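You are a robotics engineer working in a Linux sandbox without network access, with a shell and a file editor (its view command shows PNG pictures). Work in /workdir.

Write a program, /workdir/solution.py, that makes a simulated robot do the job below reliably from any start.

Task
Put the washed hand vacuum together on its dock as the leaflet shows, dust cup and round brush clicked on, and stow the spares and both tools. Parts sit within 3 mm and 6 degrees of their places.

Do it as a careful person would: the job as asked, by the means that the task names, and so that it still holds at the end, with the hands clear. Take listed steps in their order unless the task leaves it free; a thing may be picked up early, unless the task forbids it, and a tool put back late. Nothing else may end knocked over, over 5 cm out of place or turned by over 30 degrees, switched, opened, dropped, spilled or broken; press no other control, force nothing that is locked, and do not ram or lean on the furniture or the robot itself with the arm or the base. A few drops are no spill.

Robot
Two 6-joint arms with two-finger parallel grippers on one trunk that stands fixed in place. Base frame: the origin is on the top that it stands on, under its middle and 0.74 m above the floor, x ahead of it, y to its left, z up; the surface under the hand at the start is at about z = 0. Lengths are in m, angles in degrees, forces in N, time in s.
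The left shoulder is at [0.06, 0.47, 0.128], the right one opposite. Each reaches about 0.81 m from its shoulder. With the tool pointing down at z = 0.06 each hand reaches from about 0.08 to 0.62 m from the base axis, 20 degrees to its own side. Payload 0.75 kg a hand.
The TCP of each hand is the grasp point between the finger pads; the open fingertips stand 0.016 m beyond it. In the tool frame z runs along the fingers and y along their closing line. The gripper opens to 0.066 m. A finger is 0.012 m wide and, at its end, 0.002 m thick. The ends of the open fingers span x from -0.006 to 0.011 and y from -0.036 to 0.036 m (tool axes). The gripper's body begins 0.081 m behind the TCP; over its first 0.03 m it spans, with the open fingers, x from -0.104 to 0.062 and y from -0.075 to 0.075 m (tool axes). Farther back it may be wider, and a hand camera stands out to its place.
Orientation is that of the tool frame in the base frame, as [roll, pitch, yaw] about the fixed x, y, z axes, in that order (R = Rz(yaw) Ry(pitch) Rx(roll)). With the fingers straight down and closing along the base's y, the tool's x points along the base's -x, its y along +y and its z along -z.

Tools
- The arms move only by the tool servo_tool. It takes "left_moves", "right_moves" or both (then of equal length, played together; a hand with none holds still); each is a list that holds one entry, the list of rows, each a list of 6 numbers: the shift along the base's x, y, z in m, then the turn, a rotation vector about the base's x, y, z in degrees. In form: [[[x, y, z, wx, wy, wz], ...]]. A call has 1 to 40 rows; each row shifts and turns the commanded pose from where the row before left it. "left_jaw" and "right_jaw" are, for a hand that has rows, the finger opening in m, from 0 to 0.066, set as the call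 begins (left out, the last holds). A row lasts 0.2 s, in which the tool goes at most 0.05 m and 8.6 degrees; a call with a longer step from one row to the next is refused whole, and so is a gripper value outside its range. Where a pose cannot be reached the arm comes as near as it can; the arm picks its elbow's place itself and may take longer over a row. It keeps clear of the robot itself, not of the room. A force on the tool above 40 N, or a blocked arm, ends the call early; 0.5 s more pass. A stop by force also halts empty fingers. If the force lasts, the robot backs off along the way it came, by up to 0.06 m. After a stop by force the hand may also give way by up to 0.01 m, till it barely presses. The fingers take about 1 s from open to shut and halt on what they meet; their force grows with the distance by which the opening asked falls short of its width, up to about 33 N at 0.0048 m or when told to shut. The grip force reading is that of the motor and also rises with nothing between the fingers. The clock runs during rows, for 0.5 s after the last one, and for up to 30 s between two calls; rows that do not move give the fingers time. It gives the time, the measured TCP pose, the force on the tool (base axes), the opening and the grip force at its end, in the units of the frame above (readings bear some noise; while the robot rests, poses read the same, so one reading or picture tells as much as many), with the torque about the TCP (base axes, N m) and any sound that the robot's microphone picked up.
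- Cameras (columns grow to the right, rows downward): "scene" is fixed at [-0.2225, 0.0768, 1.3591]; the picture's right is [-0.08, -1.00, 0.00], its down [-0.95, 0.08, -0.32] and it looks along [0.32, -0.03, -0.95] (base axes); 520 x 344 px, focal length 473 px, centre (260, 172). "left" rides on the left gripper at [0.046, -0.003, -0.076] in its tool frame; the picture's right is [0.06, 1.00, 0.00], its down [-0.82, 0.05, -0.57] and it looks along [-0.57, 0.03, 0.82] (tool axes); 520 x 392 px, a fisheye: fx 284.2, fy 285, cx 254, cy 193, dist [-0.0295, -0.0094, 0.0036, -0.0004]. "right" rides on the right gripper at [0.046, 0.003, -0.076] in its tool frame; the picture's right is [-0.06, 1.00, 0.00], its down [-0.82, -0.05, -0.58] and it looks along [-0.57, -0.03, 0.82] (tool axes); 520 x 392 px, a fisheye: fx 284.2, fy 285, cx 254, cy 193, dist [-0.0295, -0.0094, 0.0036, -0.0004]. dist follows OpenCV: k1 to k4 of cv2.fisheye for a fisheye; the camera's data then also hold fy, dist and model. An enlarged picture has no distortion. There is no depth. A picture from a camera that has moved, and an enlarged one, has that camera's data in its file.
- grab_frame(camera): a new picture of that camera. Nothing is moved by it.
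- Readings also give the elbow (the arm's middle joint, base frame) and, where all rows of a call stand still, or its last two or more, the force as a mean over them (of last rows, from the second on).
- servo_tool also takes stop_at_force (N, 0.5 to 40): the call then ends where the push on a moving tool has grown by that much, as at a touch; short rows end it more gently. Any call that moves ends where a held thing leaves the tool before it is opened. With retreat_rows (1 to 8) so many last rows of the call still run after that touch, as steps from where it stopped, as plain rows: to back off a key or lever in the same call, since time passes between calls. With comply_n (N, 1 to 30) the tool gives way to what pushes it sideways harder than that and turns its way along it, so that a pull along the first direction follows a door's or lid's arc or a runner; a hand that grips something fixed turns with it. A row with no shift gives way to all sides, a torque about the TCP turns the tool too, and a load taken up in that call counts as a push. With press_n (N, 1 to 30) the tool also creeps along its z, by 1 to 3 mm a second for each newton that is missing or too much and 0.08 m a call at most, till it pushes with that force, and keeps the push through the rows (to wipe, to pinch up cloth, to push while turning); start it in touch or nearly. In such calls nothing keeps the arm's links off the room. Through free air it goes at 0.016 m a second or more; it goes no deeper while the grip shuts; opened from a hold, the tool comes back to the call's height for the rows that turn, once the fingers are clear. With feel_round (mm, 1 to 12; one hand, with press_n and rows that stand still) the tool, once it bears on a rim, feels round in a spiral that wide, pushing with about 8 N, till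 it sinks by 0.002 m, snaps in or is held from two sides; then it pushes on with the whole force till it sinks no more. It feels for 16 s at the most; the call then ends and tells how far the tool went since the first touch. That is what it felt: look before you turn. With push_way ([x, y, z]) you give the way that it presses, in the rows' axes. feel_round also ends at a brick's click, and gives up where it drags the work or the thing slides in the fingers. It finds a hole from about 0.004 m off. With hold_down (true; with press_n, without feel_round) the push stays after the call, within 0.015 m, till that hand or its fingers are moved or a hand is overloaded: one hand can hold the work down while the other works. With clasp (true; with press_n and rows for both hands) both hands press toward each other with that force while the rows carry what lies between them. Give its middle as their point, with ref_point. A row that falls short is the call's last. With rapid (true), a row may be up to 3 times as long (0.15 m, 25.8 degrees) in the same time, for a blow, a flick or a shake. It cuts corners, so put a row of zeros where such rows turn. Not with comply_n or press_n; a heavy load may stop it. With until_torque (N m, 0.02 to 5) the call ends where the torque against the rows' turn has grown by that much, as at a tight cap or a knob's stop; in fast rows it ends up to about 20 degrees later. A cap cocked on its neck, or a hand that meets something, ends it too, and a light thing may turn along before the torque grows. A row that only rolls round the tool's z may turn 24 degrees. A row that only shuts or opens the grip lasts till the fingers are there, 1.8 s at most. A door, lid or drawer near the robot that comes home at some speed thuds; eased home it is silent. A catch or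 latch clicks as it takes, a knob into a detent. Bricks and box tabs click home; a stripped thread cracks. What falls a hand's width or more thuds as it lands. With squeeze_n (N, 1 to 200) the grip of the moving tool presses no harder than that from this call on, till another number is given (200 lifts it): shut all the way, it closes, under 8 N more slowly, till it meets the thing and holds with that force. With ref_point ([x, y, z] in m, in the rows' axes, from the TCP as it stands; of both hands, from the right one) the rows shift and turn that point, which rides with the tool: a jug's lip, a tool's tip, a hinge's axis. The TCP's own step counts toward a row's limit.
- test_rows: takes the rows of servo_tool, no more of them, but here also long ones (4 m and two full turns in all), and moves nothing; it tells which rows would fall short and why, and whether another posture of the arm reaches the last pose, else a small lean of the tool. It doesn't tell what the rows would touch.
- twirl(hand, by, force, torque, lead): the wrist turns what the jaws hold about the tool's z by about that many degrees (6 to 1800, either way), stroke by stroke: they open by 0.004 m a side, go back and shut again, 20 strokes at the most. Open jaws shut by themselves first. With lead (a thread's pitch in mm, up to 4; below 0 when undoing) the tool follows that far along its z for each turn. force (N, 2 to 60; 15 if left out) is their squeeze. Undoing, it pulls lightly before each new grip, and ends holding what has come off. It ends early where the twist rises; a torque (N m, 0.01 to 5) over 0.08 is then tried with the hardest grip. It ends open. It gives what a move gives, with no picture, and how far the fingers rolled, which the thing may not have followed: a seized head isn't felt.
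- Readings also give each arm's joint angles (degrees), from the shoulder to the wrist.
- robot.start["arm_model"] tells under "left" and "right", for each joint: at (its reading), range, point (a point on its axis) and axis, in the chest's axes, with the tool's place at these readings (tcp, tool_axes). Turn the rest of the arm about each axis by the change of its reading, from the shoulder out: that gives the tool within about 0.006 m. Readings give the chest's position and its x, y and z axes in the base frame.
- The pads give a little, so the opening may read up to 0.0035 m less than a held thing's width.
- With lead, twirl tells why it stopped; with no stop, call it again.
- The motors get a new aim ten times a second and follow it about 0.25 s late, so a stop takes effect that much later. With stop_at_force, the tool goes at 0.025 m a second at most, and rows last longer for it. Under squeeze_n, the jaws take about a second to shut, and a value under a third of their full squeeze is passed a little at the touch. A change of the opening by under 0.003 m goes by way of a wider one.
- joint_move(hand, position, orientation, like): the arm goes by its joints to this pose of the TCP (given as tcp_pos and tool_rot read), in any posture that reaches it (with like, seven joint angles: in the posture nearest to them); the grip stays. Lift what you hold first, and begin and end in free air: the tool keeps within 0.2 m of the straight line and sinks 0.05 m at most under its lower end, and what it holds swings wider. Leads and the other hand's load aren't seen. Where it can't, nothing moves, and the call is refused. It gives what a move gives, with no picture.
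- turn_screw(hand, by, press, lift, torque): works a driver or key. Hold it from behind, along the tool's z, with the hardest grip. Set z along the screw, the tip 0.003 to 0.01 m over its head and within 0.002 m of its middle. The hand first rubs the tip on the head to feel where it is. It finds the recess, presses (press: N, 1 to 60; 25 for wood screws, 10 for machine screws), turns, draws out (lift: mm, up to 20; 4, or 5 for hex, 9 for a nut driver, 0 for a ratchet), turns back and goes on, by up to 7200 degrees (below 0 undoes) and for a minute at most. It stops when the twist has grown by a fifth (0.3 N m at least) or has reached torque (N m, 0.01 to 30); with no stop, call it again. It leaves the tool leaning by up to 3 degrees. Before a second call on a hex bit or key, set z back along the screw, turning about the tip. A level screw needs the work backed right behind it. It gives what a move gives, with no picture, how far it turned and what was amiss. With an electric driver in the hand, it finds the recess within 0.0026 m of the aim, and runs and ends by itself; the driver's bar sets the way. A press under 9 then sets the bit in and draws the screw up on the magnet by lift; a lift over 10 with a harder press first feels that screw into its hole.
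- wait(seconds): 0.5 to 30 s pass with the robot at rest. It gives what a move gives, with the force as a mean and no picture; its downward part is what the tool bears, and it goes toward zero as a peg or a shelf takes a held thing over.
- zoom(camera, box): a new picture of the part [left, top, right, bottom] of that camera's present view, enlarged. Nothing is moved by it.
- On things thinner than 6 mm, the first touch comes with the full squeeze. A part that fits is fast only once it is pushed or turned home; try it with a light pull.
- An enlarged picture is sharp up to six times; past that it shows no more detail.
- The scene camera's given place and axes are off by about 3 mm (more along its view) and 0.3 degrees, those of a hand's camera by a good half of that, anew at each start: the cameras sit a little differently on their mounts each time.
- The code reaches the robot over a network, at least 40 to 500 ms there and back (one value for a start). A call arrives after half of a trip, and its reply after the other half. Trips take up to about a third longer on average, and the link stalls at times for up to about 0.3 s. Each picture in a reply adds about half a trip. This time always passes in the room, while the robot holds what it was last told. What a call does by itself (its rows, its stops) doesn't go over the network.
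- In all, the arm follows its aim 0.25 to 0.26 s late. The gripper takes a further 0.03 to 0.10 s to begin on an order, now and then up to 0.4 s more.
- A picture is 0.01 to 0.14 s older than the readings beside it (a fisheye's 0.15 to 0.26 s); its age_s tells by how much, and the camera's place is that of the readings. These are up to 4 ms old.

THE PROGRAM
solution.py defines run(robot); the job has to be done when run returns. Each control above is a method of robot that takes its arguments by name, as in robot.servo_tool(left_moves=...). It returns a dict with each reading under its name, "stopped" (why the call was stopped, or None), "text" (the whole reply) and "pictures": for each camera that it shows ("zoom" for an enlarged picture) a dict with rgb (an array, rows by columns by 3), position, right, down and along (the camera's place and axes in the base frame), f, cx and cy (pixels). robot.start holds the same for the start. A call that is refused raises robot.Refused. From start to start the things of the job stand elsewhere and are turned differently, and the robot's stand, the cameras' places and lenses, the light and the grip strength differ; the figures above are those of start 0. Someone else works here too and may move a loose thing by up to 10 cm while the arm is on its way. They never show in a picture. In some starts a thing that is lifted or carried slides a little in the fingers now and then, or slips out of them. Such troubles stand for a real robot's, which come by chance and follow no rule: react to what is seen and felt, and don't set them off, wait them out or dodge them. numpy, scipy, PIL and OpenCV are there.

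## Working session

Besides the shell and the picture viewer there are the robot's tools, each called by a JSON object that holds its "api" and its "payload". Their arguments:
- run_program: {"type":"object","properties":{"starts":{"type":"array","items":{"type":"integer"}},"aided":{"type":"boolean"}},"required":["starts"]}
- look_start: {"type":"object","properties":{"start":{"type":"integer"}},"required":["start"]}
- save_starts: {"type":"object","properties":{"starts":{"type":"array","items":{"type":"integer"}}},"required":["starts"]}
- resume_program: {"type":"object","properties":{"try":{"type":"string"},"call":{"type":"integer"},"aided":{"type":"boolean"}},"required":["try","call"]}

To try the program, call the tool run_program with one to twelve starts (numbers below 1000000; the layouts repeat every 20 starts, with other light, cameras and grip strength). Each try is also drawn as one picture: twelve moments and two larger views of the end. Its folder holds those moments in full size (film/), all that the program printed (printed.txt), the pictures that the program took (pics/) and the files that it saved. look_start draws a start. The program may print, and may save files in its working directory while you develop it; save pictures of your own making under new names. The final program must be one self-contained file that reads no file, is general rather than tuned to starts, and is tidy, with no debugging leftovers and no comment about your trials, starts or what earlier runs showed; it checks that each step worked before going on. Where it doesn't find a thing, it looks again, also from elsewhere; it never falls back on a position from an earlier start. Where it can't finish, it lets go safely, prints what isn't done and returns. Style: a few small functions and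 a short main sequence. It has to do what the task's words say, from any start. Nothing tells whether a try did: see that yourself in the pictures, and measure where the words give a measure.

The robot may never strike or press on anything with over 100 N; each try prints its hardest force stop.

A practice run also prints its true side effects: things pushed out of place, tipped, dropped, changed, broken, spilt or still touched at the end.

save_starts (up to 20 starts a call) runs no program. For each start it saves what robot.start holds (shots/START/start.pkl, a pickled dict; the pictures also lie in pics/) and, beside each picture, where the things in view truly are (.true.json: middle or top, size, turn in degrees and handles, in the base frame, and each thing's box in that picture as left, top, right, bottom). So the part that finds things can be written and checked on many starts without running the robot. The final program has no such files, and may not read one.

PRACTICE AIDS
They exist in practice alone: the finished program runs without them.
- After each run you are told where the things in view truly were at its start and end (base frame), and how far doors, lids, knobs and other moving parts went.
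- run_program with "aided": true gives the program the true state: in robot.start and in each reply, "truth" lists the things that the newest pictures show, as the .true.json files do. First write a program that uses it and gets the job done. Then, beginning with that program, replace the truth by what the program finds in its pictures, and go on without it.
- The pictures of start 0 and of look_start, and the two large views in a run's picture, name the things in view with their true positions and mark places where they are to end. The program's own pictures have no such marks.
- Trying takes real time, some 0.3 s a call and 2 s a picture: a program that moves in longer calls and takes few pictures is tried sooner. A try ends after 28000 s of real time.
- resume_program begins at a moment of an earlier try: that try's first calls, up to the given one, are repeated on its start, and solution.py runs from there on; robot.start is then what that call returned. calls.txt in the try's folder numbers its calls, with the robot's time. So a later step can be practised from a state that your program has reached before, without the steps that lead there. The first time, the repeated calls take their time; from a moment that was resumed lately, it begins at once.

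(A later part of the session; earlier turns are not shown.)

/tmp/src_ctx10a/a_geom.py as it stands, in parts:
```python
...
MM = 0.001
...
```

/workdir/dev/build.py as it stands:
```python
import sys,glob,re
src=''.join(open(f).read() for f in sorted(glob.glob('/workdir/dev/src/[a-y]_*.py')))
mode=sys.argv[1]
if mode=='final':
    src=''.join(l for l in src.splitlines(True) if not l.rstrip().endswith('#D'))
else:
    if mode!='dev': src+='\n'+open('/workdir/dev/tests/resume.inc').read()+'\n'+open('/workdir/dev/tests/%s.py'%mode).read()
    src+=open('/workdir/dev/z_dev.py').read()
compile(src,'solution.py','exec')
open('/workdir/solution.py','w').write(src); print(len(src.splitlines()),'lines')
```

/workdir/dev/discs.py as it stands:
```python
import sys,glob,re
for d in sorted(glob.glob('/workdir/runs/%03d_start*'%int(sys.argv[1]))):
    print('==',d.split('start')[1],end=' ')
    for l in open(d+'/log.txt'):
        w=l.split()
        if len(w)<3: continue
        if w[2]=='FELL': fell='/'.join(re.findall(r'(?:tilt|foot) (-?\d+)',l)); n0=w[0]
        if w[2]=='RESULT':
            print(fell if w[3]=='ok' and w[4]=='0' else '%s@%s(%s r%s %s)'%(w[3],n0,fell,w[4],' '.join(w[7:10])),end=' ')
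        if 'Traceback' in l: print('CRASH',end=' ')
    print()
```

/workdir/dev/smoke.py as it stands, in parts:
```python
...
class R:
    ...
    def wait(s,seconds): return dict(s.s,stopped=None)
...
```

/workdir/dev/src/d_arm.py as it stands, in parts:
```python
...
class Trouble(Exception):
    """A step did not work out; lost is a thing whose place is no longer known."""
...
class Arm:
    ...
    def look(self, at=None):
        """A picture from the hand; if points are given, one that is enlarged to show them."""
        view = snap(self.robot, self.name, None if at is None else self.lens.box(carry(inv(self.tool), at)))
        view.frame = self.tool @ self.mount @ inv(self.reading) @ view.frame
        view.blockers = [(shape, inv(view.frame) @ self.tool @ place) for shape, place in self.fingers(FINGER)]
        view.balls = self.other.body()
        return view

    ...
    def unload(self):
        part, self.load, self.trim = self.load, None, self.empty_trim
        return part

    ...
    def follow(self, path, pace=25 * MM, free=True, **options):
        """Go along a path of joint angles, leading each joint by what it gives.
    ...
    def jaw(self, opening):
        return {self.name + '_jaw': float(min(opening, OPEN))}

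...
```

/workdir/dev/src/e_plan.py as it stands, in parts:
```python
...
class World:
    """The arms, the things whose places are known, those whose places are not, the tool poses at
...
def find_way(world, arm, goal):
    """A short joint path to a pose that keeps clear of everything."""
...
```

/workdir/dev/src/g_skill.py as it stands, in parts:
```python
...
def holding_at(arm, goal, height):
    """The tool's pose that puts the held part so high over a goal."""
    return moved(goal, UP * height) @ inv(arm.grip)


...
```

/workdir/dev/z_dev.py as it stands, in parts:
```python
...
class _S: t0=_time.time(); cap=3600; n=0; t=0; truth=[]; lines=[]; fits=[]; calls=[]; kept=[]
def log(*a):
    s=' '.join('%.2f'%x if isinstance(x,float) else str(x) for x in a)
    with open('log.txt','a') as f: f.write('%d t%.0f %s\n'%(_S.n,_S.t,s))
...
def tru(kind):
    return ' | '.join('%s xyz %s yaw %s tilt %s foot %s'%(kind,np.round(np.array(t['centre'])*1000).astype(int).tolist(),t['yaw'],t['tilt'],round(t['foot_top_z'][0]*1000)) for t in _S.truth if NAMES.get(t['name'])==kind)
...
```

{"api": "run_program", "payload": {"starts": [212,213,214,215,216,217,218,219,220,229], "aided": true}}

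```text
start 212: the program ran to its end; ended at 1371 s after 852 calls; force stops 0; side effects: none; picture: runs/048_start212/film.png
truly, at the start (base frame, m): charging dock middle [0.384, 0.09, 0.026], turned -90.0 degrees; motor unit middle [0.485, 0.049, 0.067], turned -101.0 degrees; scent disc middle [0.113, -0.051, 0.006], turned 173.0 degrees; pleated filter middle [0.138, 0.266, 0.028], turned 51.0 degrees; mesh guard middle [0.195, 0.008, 0.026], turned 178.0 degrees; spare battery middle [0.175, 0.135, 0.031], turned 89.0 degrees; pleated filter middle [0.121, 0.054, 0.028], turned 141.0 degrees; crevice tool middle [0.424, -0.152, 0.058], turned -65.0 degrees; upholstery tool middle [0.35, -0.145, 0.03], turned -134.0 degrees; dust cup middle [0.376, 0.327, 0.053], turned 139.0 degrees; round dusting brush middle [0.139, -0.147, 0.028], turned -113.0 degrees; leaflet middle [0.632, 0.1, 0.133], turned -89.0 degrees
truly, at the end (base frame, m): charging dock middle [0.384, 0.09, 0.026], turned -90.0 degrees; motor unit middle [0.385, 0.089, 0.075], turned -101.0 degrees; scent disc middle [0.334, 0.004, 0.038], turned 55.0 degrees; pleated filter middle [0.138, 0.266, 0.028], turned 51.0 degrees; mesh guard middle [0.195, 0.009, 0.026], turned 178.0 degrees; spare battery middle [0.175, 0.135, 0.031], turned 89.0 degrees; pleated filter middle [0.121, 0.054, 0.028], turned 141.0 degrees; crevice tool middle [0.424, -0.152, 0.058], turned -65.0 degrees; upholstery tool middle [0.35, -0.145, 0.03], turned -134.0 degrees; dust cup middle [0.376, 0.327, 0.053], turned 139.0 degrees; round dusting brush middle [0.139, -0.147, 0.028], turned -113.0 degrees; leaflet middle [0.632, 0.1, 0.133], turned -89.0 degrees

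start 213: the program ran to its end; ended at 605 s after 471 calls; force stops 0; side effects: none; picture: runs/048_start213/film.png
truly, at the start (base frame, m): charging dock middle [0.383, 0.101, 0.026], turned -91.0 degrees; motor unit middle [0.312, 0.327, 0.067], turned -90.0 degrees; scent disc middle [0.196, 0.038, 0.006], turned -12.0 degrees; pleated filter middle [0.207, 0.222, 0.028], turned 148.0 degrees; mesh guard middle [0.485, -0.072, 0.026], turned -174.0 degrees; spare battery middle [0.241, 0.15, 0.031], turned 69.0 degrees; pleated filter middle [0.251, -0.006, 0.028], turned 103.0 degrees; crevice tool middle [0.414, -0.124, 0.058], turned -169.0 degrees; upholstery tool middle [0.467, -0.25, 0.03], turned -129.0 degrees; dust cup middle [0.46, 0.348, 0.053], turned -54.0 degrees; round dusting brush middle [0.293, -0.232, 0.028], turned 158.0 degrees; leaflet middle [0.623, 0.125, 0.133], turned -91.0 degrees
truly, at the end (base frame, m): charging dock middle [0.383, 0.101, 0.026], turned -91.0 degrees; motor unit middle [0.382, 0.101, 0.075], turned -105.0 degrees; scent disc middle [0.383, 0.101, 0.123], turned -20.0 degrees; pleated filter middle [0.207, 0.222, 0.028], turned 148.0 degrees; mesh guard middle [0.485, -0.072, 0.026], turned -174.0 degrees; spare battery middle [0.241, 0.15, 0.031], turned 69.0 degrees; pleated filter middle [0.251, -0.006, 0.028], turned 103.0 degrees; crevice tool middle [0.414, -0.124, 0.058], turned -169.0 degrees; upholstery tool middle [0.467, -0.25, 0.03], turned -129.0 degrees; dust cup middle [0.46, 0.348, 0.053], turned -54.0 degrees; round dusting brush middle [0.293, -0.232, 0.028], turned 158.0 degrees

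start 214: the program ran to its end; ended at 1295 s after 985 calls; force stops 0; side effects: none; picture: runs/048_start214/film.png
truly, at the start (base frame, m): charging dock middle [0.314, -0.01, 0.026], turned -89.0 degrees; motor unit middle [0.327, 0.21, 0.067], turned 145.0 degrees; scent disc middle [0.443, 0.295, 0.006], turned 169.0 degrees; pleated filter middle [0.184, 0.426, 0.028], turned -39.0 degrees; mesh guard middle [0.14, 0.048, 0.026], turned -107.0 degrees; spare battery middle [0.42, -0.042, 0.031], turned -46.0 degrees; pleated filter middle [0.114, 0.114, 0.028], turned -19.0 degrees; crevice tool middle [0.53, -0.233, 0.058], turned 13.0 degrees; upholstery tool middle [0.233, -0.255, 0.03], turned 0.0 degrees; dust cup middle [0.287, 0.332, 0.053], turned 130.0 degrees; round dusting brush middle [0.415, -0.19, 0.028], turned 93.0 degrees; leaflet middle [0.572, 0.029, 0.133], turned -92.0 degrees
truly, at the end (base frame, m): charging dock middle [0.314, -0.01, 0.026], turned -89.0 degrees; motor unit middle [0.313, -0.011, 0.075], turned 136.0 degrees; scent disc middle [0.298, 0.076, 0.038], turned 160.0 degrees; pleated filter middle [0.184, 0.426, 0.028], turned -39.0 degrees; mesh guard middle [0.14, 0.048, 0.026], turned -107.0 degrees; spare battery middle [0.42, -0.042, 0.031], turned -46.0 degrees; pleated filter middle [0.114, 0.114, 0.028], turned -19.0 degrees; crevice tool middle [0.53, -0.233, 0.058], turned 13.0 degrees; upholstery tool middle [0.233, -0.255, 0.03], turned 0.0 degrees; dust cup middle [0.287, 0.332, 0.053], turned 130.0 degrees; round dusting brush middle [0.415, -0.19, 0.028], turned 93.0 degrees; leaflet middle [0.572, 0.029, 0.133], turned -92.0 degrees

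start 215: the program ran to its end; ended at 1540 s after 1136 calls; force stops 0; side effects: vac disc on the floor; picture: runs/048_start215/film.png
truly, at the start (base frame, m): charging dock middle [0.375, -0.017, 0.026], turned -93.0 degrees; motor unit middle [0.212, 0.258, 0.067], turned 112.0 degrees; scent disc middle [0.243, -0.027, 0.006], turned 152.0 degrees; pleated filter middle [0.522, 0.27, 0.028], turned -27.0 degrees; mesh guard middle [0.306, 0.208, 0.026], turned -53.0 degrees; spare battery middle [0.53, -0.353, 0.031], turned 21.0 degrees; pleated filter middle [0.158, -0.058, 0.028], turned -116.0 degrees; crevice tool middle [0.493, 0.035, 0.058], turned 78.0 degrees; upholstery tool middle [0.482, -0.088, 0.03], turned 39.0 degrees; dust cup middle [0.388, 0.322, 0.053], turned -73.0 degrees; round dusting brush middle [0.49, -0.255, 0.028], turned 60.0 degrees; leaflet middle [0.633, -0.01, 0.133], turned -90.0 degrees
truly, at the end (base frame, m): charging dock middle [0.375, -0.017, 0.026], turned -93.0 degrees; motor unit middle [0.375, -0.018, 0.075], turned 107.0 degrees; pleated filter middle [0.522, 0.27, 0.028], turned -27.0 degrees; mesh guard middle [0.306, 0.208, 0.026], turned -53.0 degrees; spare battery middle [0.53, -0.353, 0.031], turned 21.0 degrees; pleated filter middle [0.158, -0.058, 0.028], turned -116.0 degrees; crevice tool middle [0.493, 0.035, 0.058], turned 78.0 degrees; upholstery tool middle [0.482, -0.088, 0.03], turned 39.0 degrees; dust cup middle [0.388, 0.322, 0.053], turned -73.0 degrees; round dusting brush middle [0.49, -0.255, 0.028], turned 60.0 degrees

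start 216: the program ran to its end; ended at 1172 s after 939 calls; force stops 0; side effects: none; picture: runs/048_start216/film.png
truly, at the start (base frame, m): charging dock middle [0.382, 0.113, 0.026], turned -102.0 degrees; motor unit middle [0.379, 0.445, 0.067], turned 125.0 degrees; scent disc middle [0.261, -0.193, 0.006], turned 11.0 degrees; pleated filter middle [0.141, 0.26, 0.028], turned 171.0 degrees; mesh guard middle [0.055, 0.251, 0.026], turned 153.0 degrees; spare battery middle [0.211, -0.234, 0.031], turned 92.0 degrees; pleated filter middle [0.225, 0.099, 0.028], turned -148.0 degrees; crevice tool middle [0.233, -0.117, 0.058], turned 134.0 degrees; upholstery tool middle [0.348, -0.229, 0.03], turned 90.0 degrees; dust cup middle [0.308, 0.326, 0.053], turned 92.0 degrees; round dusting brush middle [0.194, 0.034, 0.028], turned 115.0 degrees; leaflet middle [0.583, 0.04, 0.133], turned -90.0 degrees
truly, at the end (base frame, m): charging dock middle [0.382, 0.113, 0.026], turned -102.0 degrees; motor unit middle [0.382, 0.113, 0.075], turned 87.0 degrees; scent disc middle [0.351, 0.024, 0.044], turned 131.0 degrees; pleated filter middle [0.141, 0.26, 0.028], turned 171.0 degrees; mesh guard middle [0.055, 0.251, 0.026], turned 153.0 degrees; spare battery middle [0.211, -0.234, 0.031], turned 92.0 degrees; pleated filter middle [0.225, 0.099, 0.028], turned -148.0 degrees; crevice tool middle [0.233, -0.117, 0.058], turned 134.0 degrees; upholstery tool middle [0.348, -0.229, 0.03], turned 90.0 degrees; dust cup middle [0.308, 0.326, 0.053], turned 92.0 degrees; round dusting brush middle [0.198, 0.03, 0.028], turned 113.0 degrees; leaflet middle [0.583, 0.04, 0.133], turned -90.0 degrees

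start 217: the program ran to its end; ended at 294 s after 185 calls; force stops 0; side effects: none; picture: runs/048_start217/film.png
truly, at the start (base frame, m): charging dock middle [0.3, 0.096, 0.026], turned -92.0 degrees; motor unit middle [0.408, 0.128, 0.067], turned 81.0 degrees; scent disc middle [0.161, 0.007, 0.006], turned 118.0 degrees; pleated filter middle [0.304, 0.352, 0.028], turned 58.0 degrees; mesh guard middle [0.269, -0.111, 0.026], turned 117.0 degrees; spare battery middle [0.405, -0.107, 0.031], turned -158.0 degrees; pleated filter middle [0.16, 0.063, 0.028], turned 123.0 degrees; crevice tool middle [0.358, -0.162, 0.058], turned 81.0 degrees; upholstery tool middle [0.384, -0.261, 0.03], turned -171.0 degrees; dust cup middle [0.237, 0.419, 0.053], turned 172.0 degrees; round dusting brush middle [0.127, 0.209, 0.028], turned -112.0 degrees; leaflet middle [0.557, 0.107, 0.133], turned -91.0 degrees
truly, at the end (base frame, m): charging dock middle [0.301, 0.096, 0.026], turned -92.0 degrees; motor unit middle [0.3, 0.096, 0.075], turned -11.0 degrees; scent disc middle [0.301, 0.097, 0.123], turned 130.0 degrees; pleated filter middle [0.304, 0.352, 0.028], turned 58.0 degrees; mesh guard middle [0.269, -0.111, 0.026], turned 117.0 degrees; spare battery middle [0.405, -0.107, 0.031], turned -158.0 degrees; pleated filter middle [0.16, 0.063, 0.028], turned 123.0 degrees; crevice tool middle [0.358, -0.162, 0.058], turned 81.0 degrees; upholstery tool middle [0.384, -0.261, 0.03], turned -171.0 degrees; dust cup middle [0.237, 0.419, 0.053], turned 172.0 degrees; round dusting brush middle [0.127, 0.209, 0.028], turned -112.0 degrees

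start 218: the program ran to its end; ended at 1082 s after 852 calls; force stops 0; side effects: none; picture: runs/048_start218/film.png
truly, at the start (base frame, m): charging dock middle [0.385, 0.028, 0.026], turned -79.0 degrees; motor unit middle [0.307, 0.24, 0.067], turned -93.0 degrees; scent disc middle [0.196, -0.053, 0.006], turned 37.0 degrees; pleated filter middle [0.242, 0.303, 0.028], turned -60.0 degrees; mesh guard middle [0.239, 0.011, 0.026], turned -165.0 degrees; spare battery middle [0.097, -0.055, 0.031], turned -57.0 degrees; pleated filter middle [0.399, 0.249, 0.028], turned 55.0 degrees; crevice tool middle [0.232, -0.13, 0.058], turned -141.0 degrees; upholstery tool middle [0.342, -0.234, 0.03], turned 78.0 degrees; dust cup middle [0.121, 0.156, 0.053], turned 91.0 degrees; round dusting brush middle [0.201, 0.097, 0.028], turned 15.0 degrees; leaflet middle [0.586, 0.042, 0.133], turned -90.0 degrees
truly, at the end (base frame, m): charging dock middle [0.385, 0.028, 0.026], turned -79.0 degrees; motor unit middle [0.385, 0.028, 0.075], turned -93.0 degrees; scent disc middle [0.251, -0.057, 0.006], turned -167.0 degrees; pleated filter middle [0.242, 0.303, 0.028], turned -60.0 degrees; mesh guard middle [0.239, 0.011, 0.026], turned -165.0 degrees; spare battery middle [0.097, -0.055, 0.031], turned -57.0 degrees; pleated filter middle [0.399, 0.249, 0.028], turned 55.0 degrees; crevice tool middle [0.232, -0.131, 0.058], turned -141.0 degrees; upholstery tool middle [0.342, -0.234, 0.03], turned 78.0 degrees; dust cup middle [0.121, 0.156, 0.053], turned 91.0 degrees; round dusting brush middle [0.2, 0.097, 0.028], turned 14.0 degrees; leaflet middle [0.586, 0.042, 0.133], turned -90.0 degrees

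start 219: the program ran to its end; ended at 1178 s after 974 calls; force stops 0; side effects: none; picture: runs/048_start219/film.png
truly, at the start (base frame, m): charging dock middle [0.37, -0.015, 0.026], turned -91.0 degrees; motor unit middle [0.18, 0.154, 0.067], turned -60.0 degrees; scent disc middle [0.263, -0.051, 0.006], turned -82.0 degrees; pleated filter middle [0.507, 0.292, 0.028], turned -164.0 degrees; mesh guard middle [0.177, 0.267, 0.026], turned 92.0 degrees; spare battery middle [0.47, -0.232, 0.031], turned -95.0 degrees; pleated filter middle [0.302, 0.224, 0.028], turned 36.0 degrees; crevice tool middle [0.199, -0.242, 0.058], turned 154.0 degrees; upholstery tool middle [0.489, -0.362, 0.03], turned 3.0 degrees; dust cup middle [0.474, 0.219, 0.053], turned 89.0 degrees; round dusting brush middle [0.15, 0.033, 0.028], turned 70.0 degrees; leaflet middle [0.624, -0.012, 0.133], turned -92.0 degrees
truly, at the end (base frame, m): charging dock middle [0.37, -0.015, 0.026], turned -91.0 degrees; motor unit middle [0.37, -0.015, 0.075], turned -51.0 degrees; scent disc middle [0.33, -0.003, 0.038], turned -33.0 degrees; pleated filter middle [0.507, 0.292, 0.028], turned -164.0 degrees; mesh guard middle [0.177, 0.267, 0.026], turned 92.0 degrees; spare battery middle [0.47, -0.232, 0.031], turned -95.0 degrees; pleated filter middle [0.302, 0.224, 0.028], turned 36.0 degrees; crevice tool middle [0.199, -0.242, 0.058], turned 154.0 degrees; upholstery tool middle [0.489, -0.362, 0.03], turned 3.0 degrees; dust cup middle [0.474, 0.219, 0.053], turned 89.0 degrees; round dusting brush middle [0.15, 0.033, 0.028], turned 70.0 degrees; leaflet middle [0.624, -0.012, 0.133], turned -92.0 degrees

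start 220: the program ran to its end; ended at 292 s after 237 calls; force stops 0; side effects: none; picture: runs/048_start220/film.png
truly, at the start (base frame, m): charging dock middle [0.348, 0.056, 0.026], turned -70.0 degrees; motor unit middle [0.271, 0.321, 0.067], turned -169.0 degrees; scent disc middle [0.177, 0.055, 0.006], turned 124.0 degrees; pleated filter middle [0.192, 0.304, 0.028], turned 110.0 degrees; mesh guard middle [0.512, -0.278, 0.026], turned 123.0 degrees; spare battery middle [0.135, -0.169, 0.031], turned -19.0 degrees; pleated filter middle [0.128, 0.228, 0.028], turned 161.0 degrees; crevice tool middle [0.308, -0.173, 0.058], turned 11.0 degrees; upholstery tool middle [0.463, -0.208, 0.03], turned -87.0 degrees; dust cup middle [0.098, 0.034, 0.053], turned -85.0 degrees; round dusting brush middle [0.221, -0.228, 0.028], turned -166.0 degrees; leaflet middle [0.583, 0.04, 0.133], turned -90.0 degrees
truly, at the end (base frame, m): charging dock middle [0.348, 0.056, 0.026], turned -70.0 degrees; motor unit middle [0.347, 0.056, 0.075], turned 165.0 degrees; scent disc middle [0.347, 0.056, 0.123], turned -151.0 degrees; pleated filter middle [0.192, 0.304, 0.028], turned 110.0 degrees; mesh guard middle [0.512, -0.278, 0.026], turned 123.0 degrees; spare battery middle [0.135, -0.169, 0.031], turned -19.0 degrees; pleated filter middle [0.128, 0.228, 0.028], turned 161.0 degrees; crevice tool middle [0.308, -0.173, 0.058], turned 11.0 degrees; upholstery tool middle [0.463, -0.208, 0.03], turned -87.0 degrees; dust cup middle [0.098, 0.034, 0.053], turned -85.0 degrees; round dusting brush middle [0.221, -0.228, 0.028], turned -166.0 degrees

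start 229: the program ran to its end; ended at 1403 s after 1011 calls; force stops 0; side effects: none; picture: runs/048_start229/film.png
truly, at the start (base frame, m): charging dock middle [0.239, 0.045, 0.026], turned 90.0 degrees; motor unit middle [0.308, 0.426, 0.067], turned 111.0 degrees; scent disc middle [0.15, 0.254, 0.006], turned -129.0 degrees; pleated filter middle [0.234, 0.331, 0.028], turned 14.0 degrees; mesh guard middle [0.088, 0.243, 0.026], turned 12.0 degrees; spare battery middle [0.116, 0.162, 0.031], turned 56.0 degrees; pleated filter middle [0.355, 0.244, 0.028], turned 124.0 degrees; crevice tool middle [0.356, -0.002, 0.058], turned -96.0 degrees; upholstery tool middle [0.088, 0.02, 0.03], turned 41.0 degrees; dust cup middle [0.006, 0.251, 0.053], turned -29.0 degrees; round dusting brush middle [0.298, -0.18, 0.028], turned 172.0 degrees; leaflet middle [0.52, 0.12, 0.133], turned -92.0 degrees
truly, at the end (base frame, m): charging dock middle [0.238, 0.046, 0.026], turned 91.0 degrees; motor unit middle [0.237, 0.046, 0.075], turned 7.0 degrees; pleated filter middle [0.234, 0.331, 0.028], turned 14.0 degrees; mesh guard middle [0.088, 0.243, 0.026], turned 12.0 degrees; spare battery middle [0.116, 0.162, 0.031], turned 56.0 degrees; pleated filter middle [0.355, 0.244, 0.028], turned 124.0 degrees; crevice tool middle [0.356, -0.002, 0.058], turned -96.0 degrees; upholstery tool middle [0.088, 0.02, 0.03], turned 41.0 degrees; dust cup middle [0.006, 0.251, 0.053], turned -29.0 degrees; round dusting brush middle [0.298, -0.18, 0.028], turned 172.0 degrees
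```

```bash
cd /workdir/dev; python3 discs.py 48
```

```text
== 212 180/0 0/0 180/0 ok@218(180/32 r1 ) ok@301(96/-6 r2 ) ok@429(0/0 r1 ) 180/0 0/0 180/0 ok@619(180/32 r2 ) ok@746(180/141 r1 ) 0/0 
== 213 ok@107(0/32 r2 ) 180/0 180/0 ok@302(180/32 r1 ) 0/0 seated@426(0/117 r1 [383, 101, 123]) 
== 214 ok@99(0/32 r1 ) ok@180(0/32 r1 ) ok@262(0/141 r1 ) ok@349(0/32 r1 ) ok@429(0/32 r2 ) ok@538(96/26 r2 ) ok@673(96/-6 r2 ) 0/0 180/0 0/0 ok@913(0/32 r1 ) 
== 215 ok@114(0/0 r2 ) ok@231(180/32 r1 ) ok@313(180/32 r1 ) ok@399(180/32 r1 ) 0/0 180/0 ok@553(96/-6 r3 ) ok@729(0/32 r1 ) ok@809(0/32 r1 ) 180/0 FAILED@956( r5 ) 
== 216 ok@146(0/32 r2 ) 0/0 0/0 ok@343(96/-4 r3 ) ok@521(96/-2 r2 ) 0/0 180/0 ok@706(96/-5 r3 ) 180/0 180/0 
== 217 seated@142(0/117 r1 [301, 97, 123]) 
== 218 0/0 ok@145(0/32 r2 ) 180/0 ok@307(180/32 r1 ) ok@388(0/0 r1 ) ok@465(0/32 r1 ) ok@547(0/32 r1 ) 180/0 ok@668(180/32 r1 ) 0/0 180/0 0/0 
== 219 ok@172(180/141 r1 ) ok@261(180/32 r1 ) ok@344(180/32 r1 ) 180/0 ok@466(96/-6 r4 ) 180/0 0/0 0/0 0/0 180/0 ok@870(180/32 r1 ) 180/0 
== 220 ok@109(96/26 r1 ) seated@195(129/115 r1 [347, 56, 123]) 
== 229 ok@141(0/32 r1 ) 180/0 ok@264(180/32 r1 ) 180/0 ok@389(96/-6 r2 ) 0/0 ok@555(180/32 r1 ) ok@635(180/32 r1 ) ok@717(180/32 r1 ) FAILED@825(96/-6 r5 [-35, -354, 12]) 
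```

```bash
cd /workdir/dev; cat > tests/each.py <<'E'
_seat, _drops, _run0, _accept = seat, [], run, World.accept
SEED = 0
def seat(world, arm, step, goal):
    if step.kind == 'disc' or step.name in _drops: return _seat(world, arm, step, goal)
    part = arm.load
    path = find_way(world, arm, holding_at(arm, goal, (step.rims[0] - step.home + 30) * MM))
    k = max(2, min(len(path) - 1, int(len(path) * _rng.uniform(0.25, 0.9))))
    arm.follow(path[:k], 35 * MM); arm.unload(); arm.free_height = 0
    log('DROP', part.kind, part.T[:3, 3] / MM); _drops.append(step.name)
    arm.follow(path[k-1:k+8], 20 * MM, free=False, **arm.jaw(arm.opening + 8 * MM))
    world.robot.wait(seconds=2); world.look(); log('FELL', tru(part.kind))
    raise Trouble('dropped', part)
def _acc(w, part, step): _accept(w, part, step); log('ACCEPT', step.kind)
World.accept = _acc
_print = print
def print(*a): (log if 'Setback' in str(a[0]) else _print)('PRINT', *a)
def run(robot):
    global _rng
    _S.cap = 5000
    _rng = np.random.default_rng(int(abs(robot.start['left_tcp_pos'][0]*1e4+robot.start['right_tcp_pos'][1]*1e4))+SEED)
    _run0(robot)
E
cat > each.py <<'E'
import sys,glob,re
for d in sorted(glob.glob('/workdir/runs/%03d_start*'%int(sys.argv[1]))):
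    print('==',d.split('start')[1],end=' '); tr=0; n0=0; fell=''
    for l in open(d+'/log.txt'):
        w=l.split()
        if len(w)<3: continue
        if w[2]=='FELL': fell='/'.join(re.findall(r'tilt (-?\d+)',l)); n0=int(w[0]); tr=-1
        if w[2]=='TROUBLE': tr+=1
        if w[2]=='ACCEPT':
            print('%s:%s'%(w[3][:3],fell)+('(@%d+%d t%d)'%(n0,int(w[0])-n0,tr) if tr>0 else ''),end=' '); tr=0; fell=''; n0=int(w[0])
        if 'Traceback' in l: print('CRASH',end=' ')
    print('OPEN @%d t%d'%(n0,tr) if tr else '')
E
python3 build.py each
```

```text
2003 lines
```

{"api": "run_program", "payload": {"starts": [221,222,223,224,225,226,227,228,230,231,232,233], "aided": true}}

```text
start 221: the program ran to its end; ended at 2431 s after 1541 calls; force stops 0; side effects: none; picture: runs/049_start221/film.png
truly, at the start (base frame, m): charging dock middle [0.33, 0.05, 0.026], turned -86.0 degrees; motor unit middle [0.186, 0.061, 0.067], turned -115.0 degrees; scent disc middle [0.178, -0.065, 0.006], turned -32.0 degrees; pleated filter middle [0.139, 0.244, 0.028], turned 131.0 degrees; mesh guard middle [0.305, -0.256, 0.026], turned 91.0 degrees; spare battery middle [0.34, -0.167, 0.031], turned 76.0 degrees; pleated filter middle [0.308, 0.364, 0.028], turned -179.0 degrees; crevice tool middle [0.108, 0.022, 0.058], turned 103.0 degrees; upholstery tool middle [0.426, -0.334, 0.03], turned -113.0 degrees; dust cup middle [0.488, 0.221, 0.053], turned 102.0 degrees; round dusting brush middle [0.147, -0.207, 0.028], turned 42.0 degrees; leaflet middle [0.546, -0.066, 0.133], turned -83.0 degrees
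truly, at the end (base frame, m): charging dock middle [0.33, 0.05, 0.026], turned -86.0 degrees; motor unit middle [0.331, 0.049, 0.075], turned -82.0 degrees; pleated filter middle [0.321, 0.171, 0.036], turned 26.0 degrees; mesh guard middle [0.331, 0.05, 0.167], turned 178.0 degrees; spare battery middle [0.326, 0.115, 0.039], turned 94.0 degrees; crevice tool middle [0.335, -0.014, 0.09], turned 94.0 degrees; upholstery tool middle [0.339, -0.066, 0.062], turned -87.0 degrees; dust cup middle [0.331, 0.049, 0.186], turned -175.0 degrees; round dusting brush middle [0.331, 0.049, 0.247], turned -152.0 degrees
PRINT The hand vacuum is together on its dock, and the spares and tools are stowed.
PRINT calls 1541 sim 2428 real 3773 cpu 454

start 222: the program ran to its end; ended at 1991 s after 1140 calls; force stops 0; side effects: vac guard on the floor; picture: runs/049_start222/film.png
truly, at the start (base frame, m): charging dock middle [0.352, 0.112, 0.026], turned -87.0 degrees; motor unit middle [0.218, 0.276, 0.067], turned 2.0 degrees; scent disc middle [0.378, -0.139, 0.006], turned 21.0 degrees; pleated filter middle [0.375, 0.309, 0.028], turned -118.0 degrees; mesh guard middle [0.225, 0.182, 0.026], turned 108.0 degrees; spare battery middle [0.241, 0.102, 0.031], turned 34.0 degrees; pleated filter middle [0.472, 0.191, 0.028], turned 76.0 degrees; crevice tool middle [0.129, -0.019, 0.058], turned -68.0 degrees; upholstery tool middle [0.253, -0.004, 0.03], turned 0.0 degrees; dust cup middle [0.503, 0.443, 0.053], turned 11.0 degrees; round dusting brush middle [0.454, -0.211, 0.028], turned -12.0 degrees; leaflet middle [0.618, 0.103, 0.133], turned -89.0 degrees
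truly, at the end (base frame, m): charging dock middle [0.353, 0.112, 0.026], turned -87.0 degrees; motor unit middle [0.352, 0.112, 0.075], turned 33.0 degrees; pleated filter middle [0.352, 0.112, 0.156], turned 159.0 degrees; spare battery middle [0.247, 0.092, 0.031], turned 25.0 degrees; pleated filter middle [0.229, -0.136, 0.028], turned 93.0 degrees; crevice tool middle [0.129, -0.019, 0.058], turned -68.0 degrees; upholstery tool middle [0.253, -0.004, 0.03], turned 0.0 degrees; dust cup middle [0.503, 0.443, 0.053], turned 11.0 degrees; round dusting brush middle [0.454, -0.211, 0.028], turned -12.0 degrees
PRINT e "solution.py", line 1343, in search
    view = look(around(pose(middle), shape.reach + radius, -shape.reach, shape.reach))
  File "solution.py", line 787, in look
    view = snap(self.robot, 'scene', None if at is None else self.scene.box(at))
  File "solution.py", line 296, in snap
    return View(robot.zoom(camera=camera, box=box)['pictures']['zoom'])
                ~~~~~~~~~~^^^^^^^^^^^^^^^^^^^^^^^^
  File "solution.py", line 1971, in f
    if _time.time()-_S.t0>_S.cap: raise RuntimeError('time cap')
                                  ^^^^^^^^^^^^^^^^^^^^^^^^^^^^^^
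RuntimeError: time cap

PRINT calls 1141 sim 1976 real 5002 cpu 1190

start 223: the program ran to its end; ended at 2203 s after 1478 calls; force stops 0; side effects: none; picture: runs/049_start223/film.png
truly, at the start (base frame, m): charging dock middle [0.334, -0.06, 0.026], turned -90.0 degrees; motor unit middle [0.366, 0.159, 0.067], turned -124.0 degrees; scent disc middle [0.445, 0.13, 0.006], turned -98.0 degrees; pleated filter middle [0.225, 0.034, 0.028], turned 153.0 degrees; mesh guard middle [0.432, -0.283, 0.026], turned -143.0 degrees; spare battery middle [0.156, 0.049, 0.031], turned 25.0 degrees; pleated filter middle [0.35, 0.348, 0.028], turned -63.0 degrees; crevice tool middle [0.295, -0.368, 0.058], turned 112.0 degrees; upholstery tool middle [0.157, -0.255, 0.03], turned -141.0 degrees; dust cup middle [0.192, 0.203, 0.053], turned -158.0 degrees; round dusting brush middle [0.441, 0.012, 0.028], turned -174.0 degrees; leaflet middle [0.583, -0.06, 0.133], turned -90.0 degrees
truly, at the end (base frame, m): charging dock middle [0.334, -0.06, 0.026], turned -90.0 degrees; motor unit middle [0.334, -0.061, 0.075], turned -65.0 degrees; mesh guard middle [0.333, -0.061, 0.167], turned -80.0 degrees; spare battery middle [0.335, 0.005, 0.039], turned 90.0 degrees; pleated filter middle [0.335, 0.061, 0.036], turned -157.0 degrees; crevice tool middle [0.333, -0.124, 0.09], turned -89.0 degrees; upholstery tool middle [0.335, -0.176, 0.062], turned -90.0 degrees; dust cup middle [0.334, -0.061, 0.186], turned -8.0 degrees; round dusting brush middle [0.334, -0.061, 0.247], turned -59.0 degrees
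PRINT The hand vacuum is together on its dock, and the spares and tools are stowed.
PRINT calls 1478 sim 2201 real 3724 cpu 479

start 224: the program ran to its end; ended at 3156 s after 1660 calls; force stops 0; side effects: vac wide is still touched; picture: runs/049_start224/film.png
truly, at the start (base frame, m): charging dock middle [0.353, 0.026, 0.026], turned 89.0 degrees; motor unit middle [0.199, 0.092, 0.067], turned 23.0 degrees; scent disc middle [0.148, 0.0, 0.006], turned 162.0 degrees; pleated filter middle [0.064, 0.219, 0.028], turned -149.0 degrees; mesh guard middle [0.221, 0.272, 0.026], turned 77.0 degrees; spare battery middle [0.32, -0.203, 0.031], turned 130.0 degrees; pleated filter middle [0.176, -0.13, 0.028], turned -96.0 degrees; crevice tool middle [0.418, -0.183, 0.058], turned -156.0 degrees; upholstery tool middle [0.221, -0.041, 0.03], turned 18.0 degrees; dust cup middle [0.336, 0.23, 0.053], turned -25.0 degrees; round dusting brush middle [0.347, -0.286, 0.028], turned -131.0 degrees; leaflet middle [0.564, 0.016, 0.133], turned -92.0 degrees
truly, at the end (base frame, m): charging dock middle [0.353, 0.026, 0.026], turned 89.0 degrees; motor unit middle [0.353, 0.025, 0.075], turned -103.0 degrees; pleated filter middle [0.35, -0.095, 0.036], turned 118.0 degrees; mesh guard middle [0.353, 0.025, 0.167], turned 23.0 degrees; spare battery middle [0.351, -0.039, 0.039], turned -91.0 degrees; crevice tool middle [0.354, 0.09, 0.09], turned 88.0 degrees; upholstery tool middle [0.182, 0.119, 0.062], turned 0.0 degrees; dust cup middle [0.353, 0.025, 0.186], turned -171.0 degrees; round dusting brush middle [0.353, 0.025, 0.247], turned -126.0 degrees; leaflet middle [0.564, 0.016, 0.133], turned -92.0 degrees
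PRINT ~~~~^^^^^^^^^^^^^^^^^^^^^^^^^^^^^^^^^^^
  File "solution.py", line 1662, in set_down
    view = arm.look()
  File "solution.py", line 547, in look
    view = snap(self.robot, self.name, None if at is None else self.lens.box(carry(inv(self.tool), at)))
  File "solution.py", line 295, in snap
    return View(robot.grab_frame(camera=camera)['pictures'][camera])
                ~~~~~~~~~~~~~~~~^^^^^^^^^^^^^^^
  File "solution.py", line 1971, in f
    if _time.time()-_S.t0>_S.cap: raise RuntimeError('time cap')
                                  ^^^^^^^^^^^^^^^^^^^^^^^^^^^^^^
RuntimeError: time cap

PRINT calls 1661 sim 3156 real 5001 cpu 726

start 225: the program ran to its end; ended at 2232 s after 970 calls; force stops 0; side effects: vac filter on the floor; picture: runs/049_start225/film.png
truly, at the start (base frame, m): charging dock middle [0.334, 0.04, 0.026], turned -90.0 degrees; motor unit middle [0.219, 0.308, 0.067], turned 1.0 degrees; scent disc middle [0.432, -0.059, 0.006], turned 61.0 degrees; pleated filter middle [0.158, 0.117, 0.028], turned 169.0 degrees; mesh guard middle [0.284, -0.18, 0.026], turned -130.0 degrees; spare battery middle [0.36, -0.157, 0.031], turned -7.0 degrees; pleated filter middle [0.223, 0.167, 0.028], turned 151.0 degrees; crevice tool middle [0.241, 0.004, 0.058], turned 6.0 degrees; upholstery tool middle [0.309, -0.256, 0.03], turned -5.0 degrees; dust cup middle [0.305, 0.326, 0.053], turned -70.0 degrees; round dusting brush middle [0.1, -0.037, 0.028], turned -96.0 degrees; leaflet middle [0.573, -0.004, 0.133], turned -88.0 degrees
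truly, at the end (base frame, m): 
PRINT 43, in search
    view = look(around(pose(middle), shape.reach + radius, -shape.reach, shape.reach))
  File "solution.py", line 547, in look
    view = snap(self.robot, self.name, None if at is None else self.lens.box(carry(inv(self.tool), at)))
  File "solution.py", line 296, in snap
    return View(robot.zoom(camera=camera, box=box)['pictures']['zoom'])
                ~~~~~~~~~~^^^^^^^^^^^^^^^^^^^^^^^^
  File "solution.py", line 1971, in f
    if _time.time()-_S.t0>_S.cap: raise RuntimeError('time cap')
                                  ^^^^^^^^^^^^^^^^^^^^^^^^^^^^^^
RuntimeError: time cap

PRINT calls 971 sim 2215 real 5007 cpu 1156

start 226: the program ran to its end; ended at 2767 s after 1747 calls; force stops 0; side effects: none; picture: runs/049_start226/film.png
truly, at the start (base frame, m): charging dock middle [0.385, 0.049, 0.026], turned -83.0 degrees; motor unit middle [0.411, 0.429, 0.067], turned -81.0 degrees; scent disc middle [0.217, 0.261, 0.006], turned -89.0 degrees; pleated filter middle [0.43, 0.316, 0.028], turned 50.0 degrees; mesh guard middle [0.253, 0.17, 0.026], turned -54.0 degrees; spare battery middle [0.199, 0.049, 0.031], turned 74.0 degrees; pleated filter middle [0.301, 0.314, 0.028], turned 4.0 degrees; crevice tool middle [0.221, -0.139, 0.058], turned 173.0 degrees; upholstery tool middle [0.307, -0.233, 0.03], turned -29.0 degrees; dust cup middle [0.16, 0.162, 0.053], turned 26.0 degrees; round dusting brush middle [0.244, -0.046, 0.028], turned 80.0 degrees; leaflet middle [0.576, 0.015, 0.133], turned -90.0 degrees
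truly, at the end (base frame, m): charging dock middle [0.385, 0.049, 0.026], turned -83.0 degrees; motor unit middle [0.385, 0.05, 0.075], turned 167.0 degrees; mesh guard middle [0.385, 0.05, 0.167], turned 85.0 degrees; spare battery middle [0.378, 0.114, 0.039], turned -83.0 degrees; crevice tool middle [0.392, -0.014, 0.09], turned -84.0 degrees; upholstery tool middle [0.19, 0.003, 0.03], turned 149.0 degrees; dust cup middle [0.385, 0.05, 0.186], turned 81.0 degrees; round dusting brush middle [0.385, 0.05, 0.247], turned 88.0 degrees; leaflet middle [0.576, 0.015, 0.133], turned -90.0 degrees
PRINT 5 * MM)
    ~~~~~~~~~~^^^^^^^^^^^^^^^^^^^^^^^^^^^^^^^^^^^^^
  File "solution.py", line 685, in follow
    reply = self.drive(aims, 3 if pace > 10 * MM else 1, **options)
  File "solution.py", line 665, in drive
    reply = self.send(rows[first:first + 40], **options)
  File "solution.py", line 633, in send
    reply = self.robot.servo_tool(**{self.name + '_moves': [np.round(rows, 6).tolist()]}, **options)
  File "solution.py", line 1971, in f
    if _time.time()-_S.t0>_S.cap: raise RuntimeError('time cap')
                                  ^^^^^^^^^^^^^^^^^^^^^^^^^^^^^^
RuntimeError: time cap

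PRINT calls 1748 sim 2764 real 5018 cpu 847

start 227: the program ran to its end; ended at 3225 s after 1974 calls; force stops 0; side effects: none; picture: runs/049_start227/film.png
truly, at the start (base frame, m): charging dock middle [0.345, 0.02, 0.026], turned -91.0 degrees; motor unit middle [0.477, 0.181, 0.067], turned -154.0 degrees; scent disc middle [0.384, 0.269, 0.006], turned -24.0 degrees; pleated filter middle [0.264, 0.256, 0.028], turned -69.0 degrees; mesh guard middle [0.164, 0.089, 0.026], turned 160.0 degrees; spare battery middle [0.222, -0.334, 0.031], turned -35.0 degrees; pleated filter middle [0.173, -0.037, 0.028], turned 155.0 degrees; crevice tool middle [0.249, -0.027, 0.058], turned 89.0 degrees; upholstery tool middle [0.384, -0.18, 0.03], turned -13.0 degrees; dust cup middle [0.535, 0.331, 0.053], turned 59.0 degrees; round dusting brush middle [0.399, -0.27, 0.028], turned -89.0 degrees; leaflet middle [0.633, -0.01, 0.133], turned -90.0 degrees
truly, at the end (base frame, m): charging dock middle [0.345, 0.02, 0.026], turned -91.0 degrees; motor unit middle [0.346, 0.02, 0.075], turned -35.0 degrees; mesh guard middle [0.344, 0.02, 0.167], turned -173.0 degrees; spare battery middle [0.346, 0.085, 0.039], turned -91.0 degrees; pleated filter middle [0.349, 0.141, 0.036], turned 89.0 degrees; crevice tool middle [0.14, 0.061, 0.058], turned -137.0 degrees; upholstery tool middle [0.383, -0.182, 0.03], turned -12.0 degrees; dust cup middle [0.346, 0.02, 0.186], turned -25.0 degrees; round dusting brush middle [0.346, 0.02, 0.247], turned 138.0 degrees
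PRINT e, **options)
           ~~~~~~~~~~~^^^^^^^^^^^^^^^^^^^^^^^
  File "solution.py", line 685, in follow
    reply = self.drive(aims, 3 if pace > 10 * MM else 1, **options)
  File "solution.py", line 665, in drive
    reply = self.send(rows[first:first + 40], **options)
  File "solution.py", line 633, in send
    reply = self.robot.servo_tool(**{self.name + '_moves': [np.round(rows, 6).tolist()]}, **options)
  File "solution.py", line 1971, in f
    if _time.time()-_S.t0>_S.cap: raise RuntimeError('time cap')
                                  ^^^^^^^^^^^^^^^^^^^^^^^^^^^^^^
RuntimeError: time cap

PRINT calls 1975 sim 3225 real 5001 cpu 698

start 228: the program ran to its end; ended at 2097 s after 1184 calls; force stops 0; side effects: none; picture: runs/049_start228/film.png
truly, at the start (base frame, m): charging dock middle [0.425, -0.053, 0.026], turned -90.0 degrees; motor unit middle [0.169, 0.091, 0.067], turned -46.0 degrees; scent disc middle [0.401, 0.264, 0.006], turned -60.0 degrees; pleated filter middle [0.557, 0.302, 0.028], turned -68.0 degrees; mesh guard middle [0.088, -0.127, 0.026], turned 123.0 degrees; spare battery middle [0.14, -0.278, 0.031], turned 20.0 degrees; pleated filter middle [0.29, 0.178, 0.028], turned -108.0 degrees; crevice tool middle [0.398, -0.362, 0.058], turned -92.0 degrees; upholstery tool middle [0.335, -0.385, 0.03], turned 73.0 degrees; dust cup middle [0.213, 0.2, 0.053], turned 114.0 degrees; round dusting brush middle [0.286, -0.119, 0.028], turned 48.0 degrees; leaflet middle [0.621, -0.036, 0.133], turned -87.0 degrees
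truly, at the end (base frame, m): charging dock middle [0.425, -0.053, 0.026], turned -90.0 degrees; motor unit middle [0.425, -0.053, 0.075], turned -49.0 degrees; mesh guard middle [0.424, -0.053, 0.167], turned 86.0 degrees; spare battery middle [0.14, -0.278, 0.031], turned 20.0 degrees; pleated filter middle [0.29, 0.178, 0.028], turned -108.0 degrees; crevice tool middle [0.398, -0.362, 0.058], turned -92.0 degrees; upholstery tool middle [0.335, -0.385, 0.03], turned 73.0 degrees; dust cup middle [0.425, -0.053, 0.187], turned 87.0 degrees; round dusting brush middle [0.352, -0.212, 0.019], turned 177.0 degrees
PRINT e "solution.py", line 1343, in search
    view = look(around(pose(middle), shape.reach + radius, -shape.reach, shape.reach))
  File "solution.py", line 787, in look
    view = snap(self.robot, 'scene', None if at is None else self.scene.box(at))
  File "solution.py", line 296, in snap
    return View(robot.zoom(camera=camera, box=box)['pictures']['zoom'])
                ~~~~~~~~~~^^^^^^^^^^^^^^^^^^^^^^^^
  File "solution.py", line 1971, in f
    if _time.time()-_S.t0>_S.cap: raise RuntimeError('time cap')
                                  ^^^^^^^^^^^^^^^^^^^^^^^^^^^^^^
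RuntimeError: time cap

PRINT calls 1185 sim 2082 real 5009 cpu 1186

start 230: the program ran to its end; ended at 1988 s after 1014 calls; force stops 0; side effects: none; picture: runs/049_start230/film.png
truly, at the start (base frame, m): charging dock middle [0.317, 0.059, 0.026], turned -88.0 degrees; motor unit middle [0.316, 0.307, 0.067], turned -90.0 degrees; scent disc middle [0.126, 0.21, 0.006], turned -144.0 degrees; pleated filter middle [0.388, 0.257, 0.028], turned -63.0 degrees; mesh guard middle [0.178, 0.079, 0.026], turned 115.0 degrees; spare battery middle [0.186, -0.144, 0.031], turned -27.0 degrees; pleated filter middle [0.261, 0.395, 0.028], turned 31.0 degrees; crevice tool middle [0.173, -0.224, 0.058], turned 91.0 degrees; upholstery tool middle [0.135, -0.02, 0.03], turned -96.0 degrees; dust cup middle [0.409, 0.41, 0.053], turned 110.0 degrees; round dusting brush middle [0.28, -0.3, 0.028], turned 39.0 degrees; leaflet middle [0.56, 0.04, 0.133], turned -87.0 degrees
truly, at the end (base frame, m): charging dock middle [0.317, 0.059, 0.026], turned -88.0 degrees; motor unit middle [0.317, 0.06, 0.075], turned -129.0 degrees; pleated filter middle [0.318, 0.059, 0.156], turned -129.0 degrees; mesh guard middle [0.178, 0.079, 0.026], turned 115.0 degrees; spare battery middle [0.186, -0.144, 0.031], turned -27.0 degrees; crevice tool middle [0.173, -0.224, 0.058], turned 91.0 degrees; upholstery tool middle [0.135, -0.02, 0.03], turned -96.0 degrees; dust cup middle [0.409, 0.41, 0.053], turned 110.0 degrees; round dusting brush middle [0.28, -0.3, 0.028], turned 39.0 degrees
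PRINT e "solution.py", line 1343, in search
    view = look(around(pose(middle), shape.reach + radius, -shape.reach, shape.reach))
  File "solution.py", line 787, in look
    view = snap(self.robot, 'scene', None if at is None else self.scene.box(at))
  File "solution.py", line 296, in snap
    return View(robot.zoom(camera=camera, box=box)['pictures']['zoom'])
                ~~~~~~~~~~^^^^^^^^^^^^^^^^^^^^^^^^
  File "solution.py", line 1971, in f
    if _time.time()-_S.t0>_S.cap: raise RuntimeError('time cap')
                                  ^^^^^^^^^^^^^^^^^^^^^^^^^^^^^^
RuntimeError: time cap

PRINT calls 1015 sim 1982 real 5001 cpu 1200

start 231: the program ran to its end; ended at 2301 s after 1454 calls; force stops 0; side effects: none; picture: runs/049_start231/film.png
truly, at the start (base frame, m): charging dock middle [0.317, 0.044, 0.026], turned -92.0 degrees; motor unit middle [0.141, 0.207, 0.067], turned -19.0 degrees; scent disc middle [0.184, 0.046, 0.006], turned -100.0 degrees; pleated filter middle [0.068, -0.11, 0.028], turned 63.0 degrees; mesh guard middle [0.195, -0.209, 0.026], turned -126.0 degrees; spare battery middle [0.329, -0.234, 0.031], turned 167.0 degrees; pleated filter middle [0.252, 0.275, 0.028], turned -178.0 degrees; crevice tool middle [0.004, -0.132, 0.058], turned 96.0 degrees; upholstery tool middle [0.301, -0.357, 0.03], turned 45.0 degrees; dust cup middle [0.083, 0.116, 0.053], turned -136.0 degrees; round dusting brush middle [0.168, -0.061, 0.028], turned -53.0 degrees; leaflet middle [0.52, -0.138, 0.133], turned -91.0 degrees
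truly, at the end (base frame, m): charging dock middle [0.317, 0.044, 0.026], turned -92.0 degrees; motor unit middle [0.316, 0.044, 0.075], turned -73.0 degrees; pleated filter middle [0.322, 0.165, 0.036], turned 127.0 degrees; mesh guard middle [0.317, 0.045, 0.167], turned -102.0 degrees; spare battery middle [0.32, 0.109, 0.039], turned -93.0 degrees; crevice tool middle [0.314, -0.019, 0.09], turned -92.0 degrees; upholstery tool middle [0.311, -0.072, 0.062], turned 87.0 degrees; dust cup middle [0.316, 0.044, 0.186], turned -17.0 degrees; round dusting brush middle [0.316, 0.044, 0.247], turned -43.0 degrees; leaflet middle [0.52, -0.138, 0.133], turned -91.0 degrees
PRINT The hand vacuum is together on its dock, and the spares and tools are stowed.
PRINT calls 1454 sim 2298 real 3581 cpu 435

start 232: the program ran to its end; ended at 2429 s after 1484 calls; force stops 0; side effects: none; picture: runs/049_start232/film.png
truly, at the start (base frame, m): charging dock middle [0.384, 0.09, 0.026], turned -90.0 degrees; motor unit middle [0.485, 0.049, 0.067], turned -101.0 degrees; scent disc middle [0.113, -0.051, 0.006], turned 173.0 degrees; pleated filter middle [0.138, 0.266, 0.028], turned 51.0 degrees; mesh guard middle [0.195, 0.008, 0.026], turned 178.0 degrees; spare battery middle [0.175, 0.135, 0.031], turned 89.0 degrees; pleated filter middle [0.121, 0.054, 0.028], turned 141.0 degrees; crevice tool middle [0.424, -0.152, 0.058], turned -65.0 degrees; upholstery tool middle [0.35, -0.145, 0.03], turned -134.0 degrees; dust cup middle [0.376, 0.327, 0.053], turned 139.0 degrees; round dusting brush middle [0.139, -0.147, 0.028], turned -113.0 degrees; leaflet middle [0.632, 0.1, 0.133], turned -89.0 degrees
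truly, at the end (base frame, m): charging dock middle [0.384, 0.09, 0.026], turned -90.0 degrees; motor unit middle [0.385, 0.089, 0.075], turned 40.0 degrees; pleated filter middle [0.384, 0.211, 0.036], turned 165.0 degrees; mesh guard middle [0.385, 0.09, 0.167], turned 22.0 degrees; spare battery middle [0.385, 0.155, 0.039], turned 90.0 degrees; crevice tool middle [0.384, 0.026, 0.09], turned 90.0 degrees; upholstery tool middle [0.385, -0.026, 0.062], turned -90.0 degrees; dust cup middle [0.385, 0.089, 0.186], turned -164.0 degrees; round dusting brush middle [0.385, 0.089, 0.247], turned -56.0 degrees
PRINT The hand vacuum is together on its dock, and the spares and tools are stowed.
PRINT calls 1484 sim 2426 real 3485 cpu 411

start 233: the program ran to its end; ended at 2318 s after 1488 calls; force stops 0; side effects: none; picture: runs/049_start233/film.png
truly, at the start (base frame, m): charging dock middle [0.383, 0.101, 0.026], turned -91.0 degrees; motor unit middle [0.312, 0.327, 0.067], turned -90.0 degrees; scent disc middle [0.196, 0.038, 0.006], turned -12.0 degrees; pleated filter middle [0.207, 0.222, 0.028], turned 148.0 degrees; mesh guard middle [0.485, -0.072, 0.026], turned -174.0 degrees; spare battery middle [0.241, 0.15, 0.031], turned 69.0 degrees; pleated filter middle [0.251, -0.006, 0.028], turned 103.0 degrees; crevice tool middle [0.414, -0.124, 0.058], turned -169.0 degrees; upholstery tool middle [0.467, -0.25, 0.03], turned -129.0 degrees; dust cup middle [0.46, 0.348, 0.053], turned -54.0 degrees; round dusting brush middle [0.293, -0.232, 0.028], turned 158.0 degrees; leaflet middle [0.623, 0.125, 0.133], turned -91.0 degrees
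truly, at the end (base frame, m): charging dock middle [0.383, 0.101, 0.026], turned -91.0 degrees; motor unit middle [0.383, 0.101, 0.075], turned 17.0 degrees; mesh guard middle [0.383, 0.102, 0.167], turned -25.0 degrees; spare battery middle [0.384, 0.167, 0.039], turned 89.0 degrees; pleated filter middle [0.385, 0.222, 0.036], turned -99.0 degrees; crevice tool middle [0.382, 0.036, 0.09], turned -91.0 degrees; upholstery tool middle [0.382, -0.015, 0.062], turned -91.0 degrees; dust cup middle [0.383, 0.101, 0.186], turned 167.0 degrees; round dusting brush middle [0.383, 0.101, 0.247], turned 169.0 degrees
PRINT The hand vacuum is together on its dock, and the spares and tools are stowed.
PRINT calls 1488 sim 2316 real 3905 cpu 559
```

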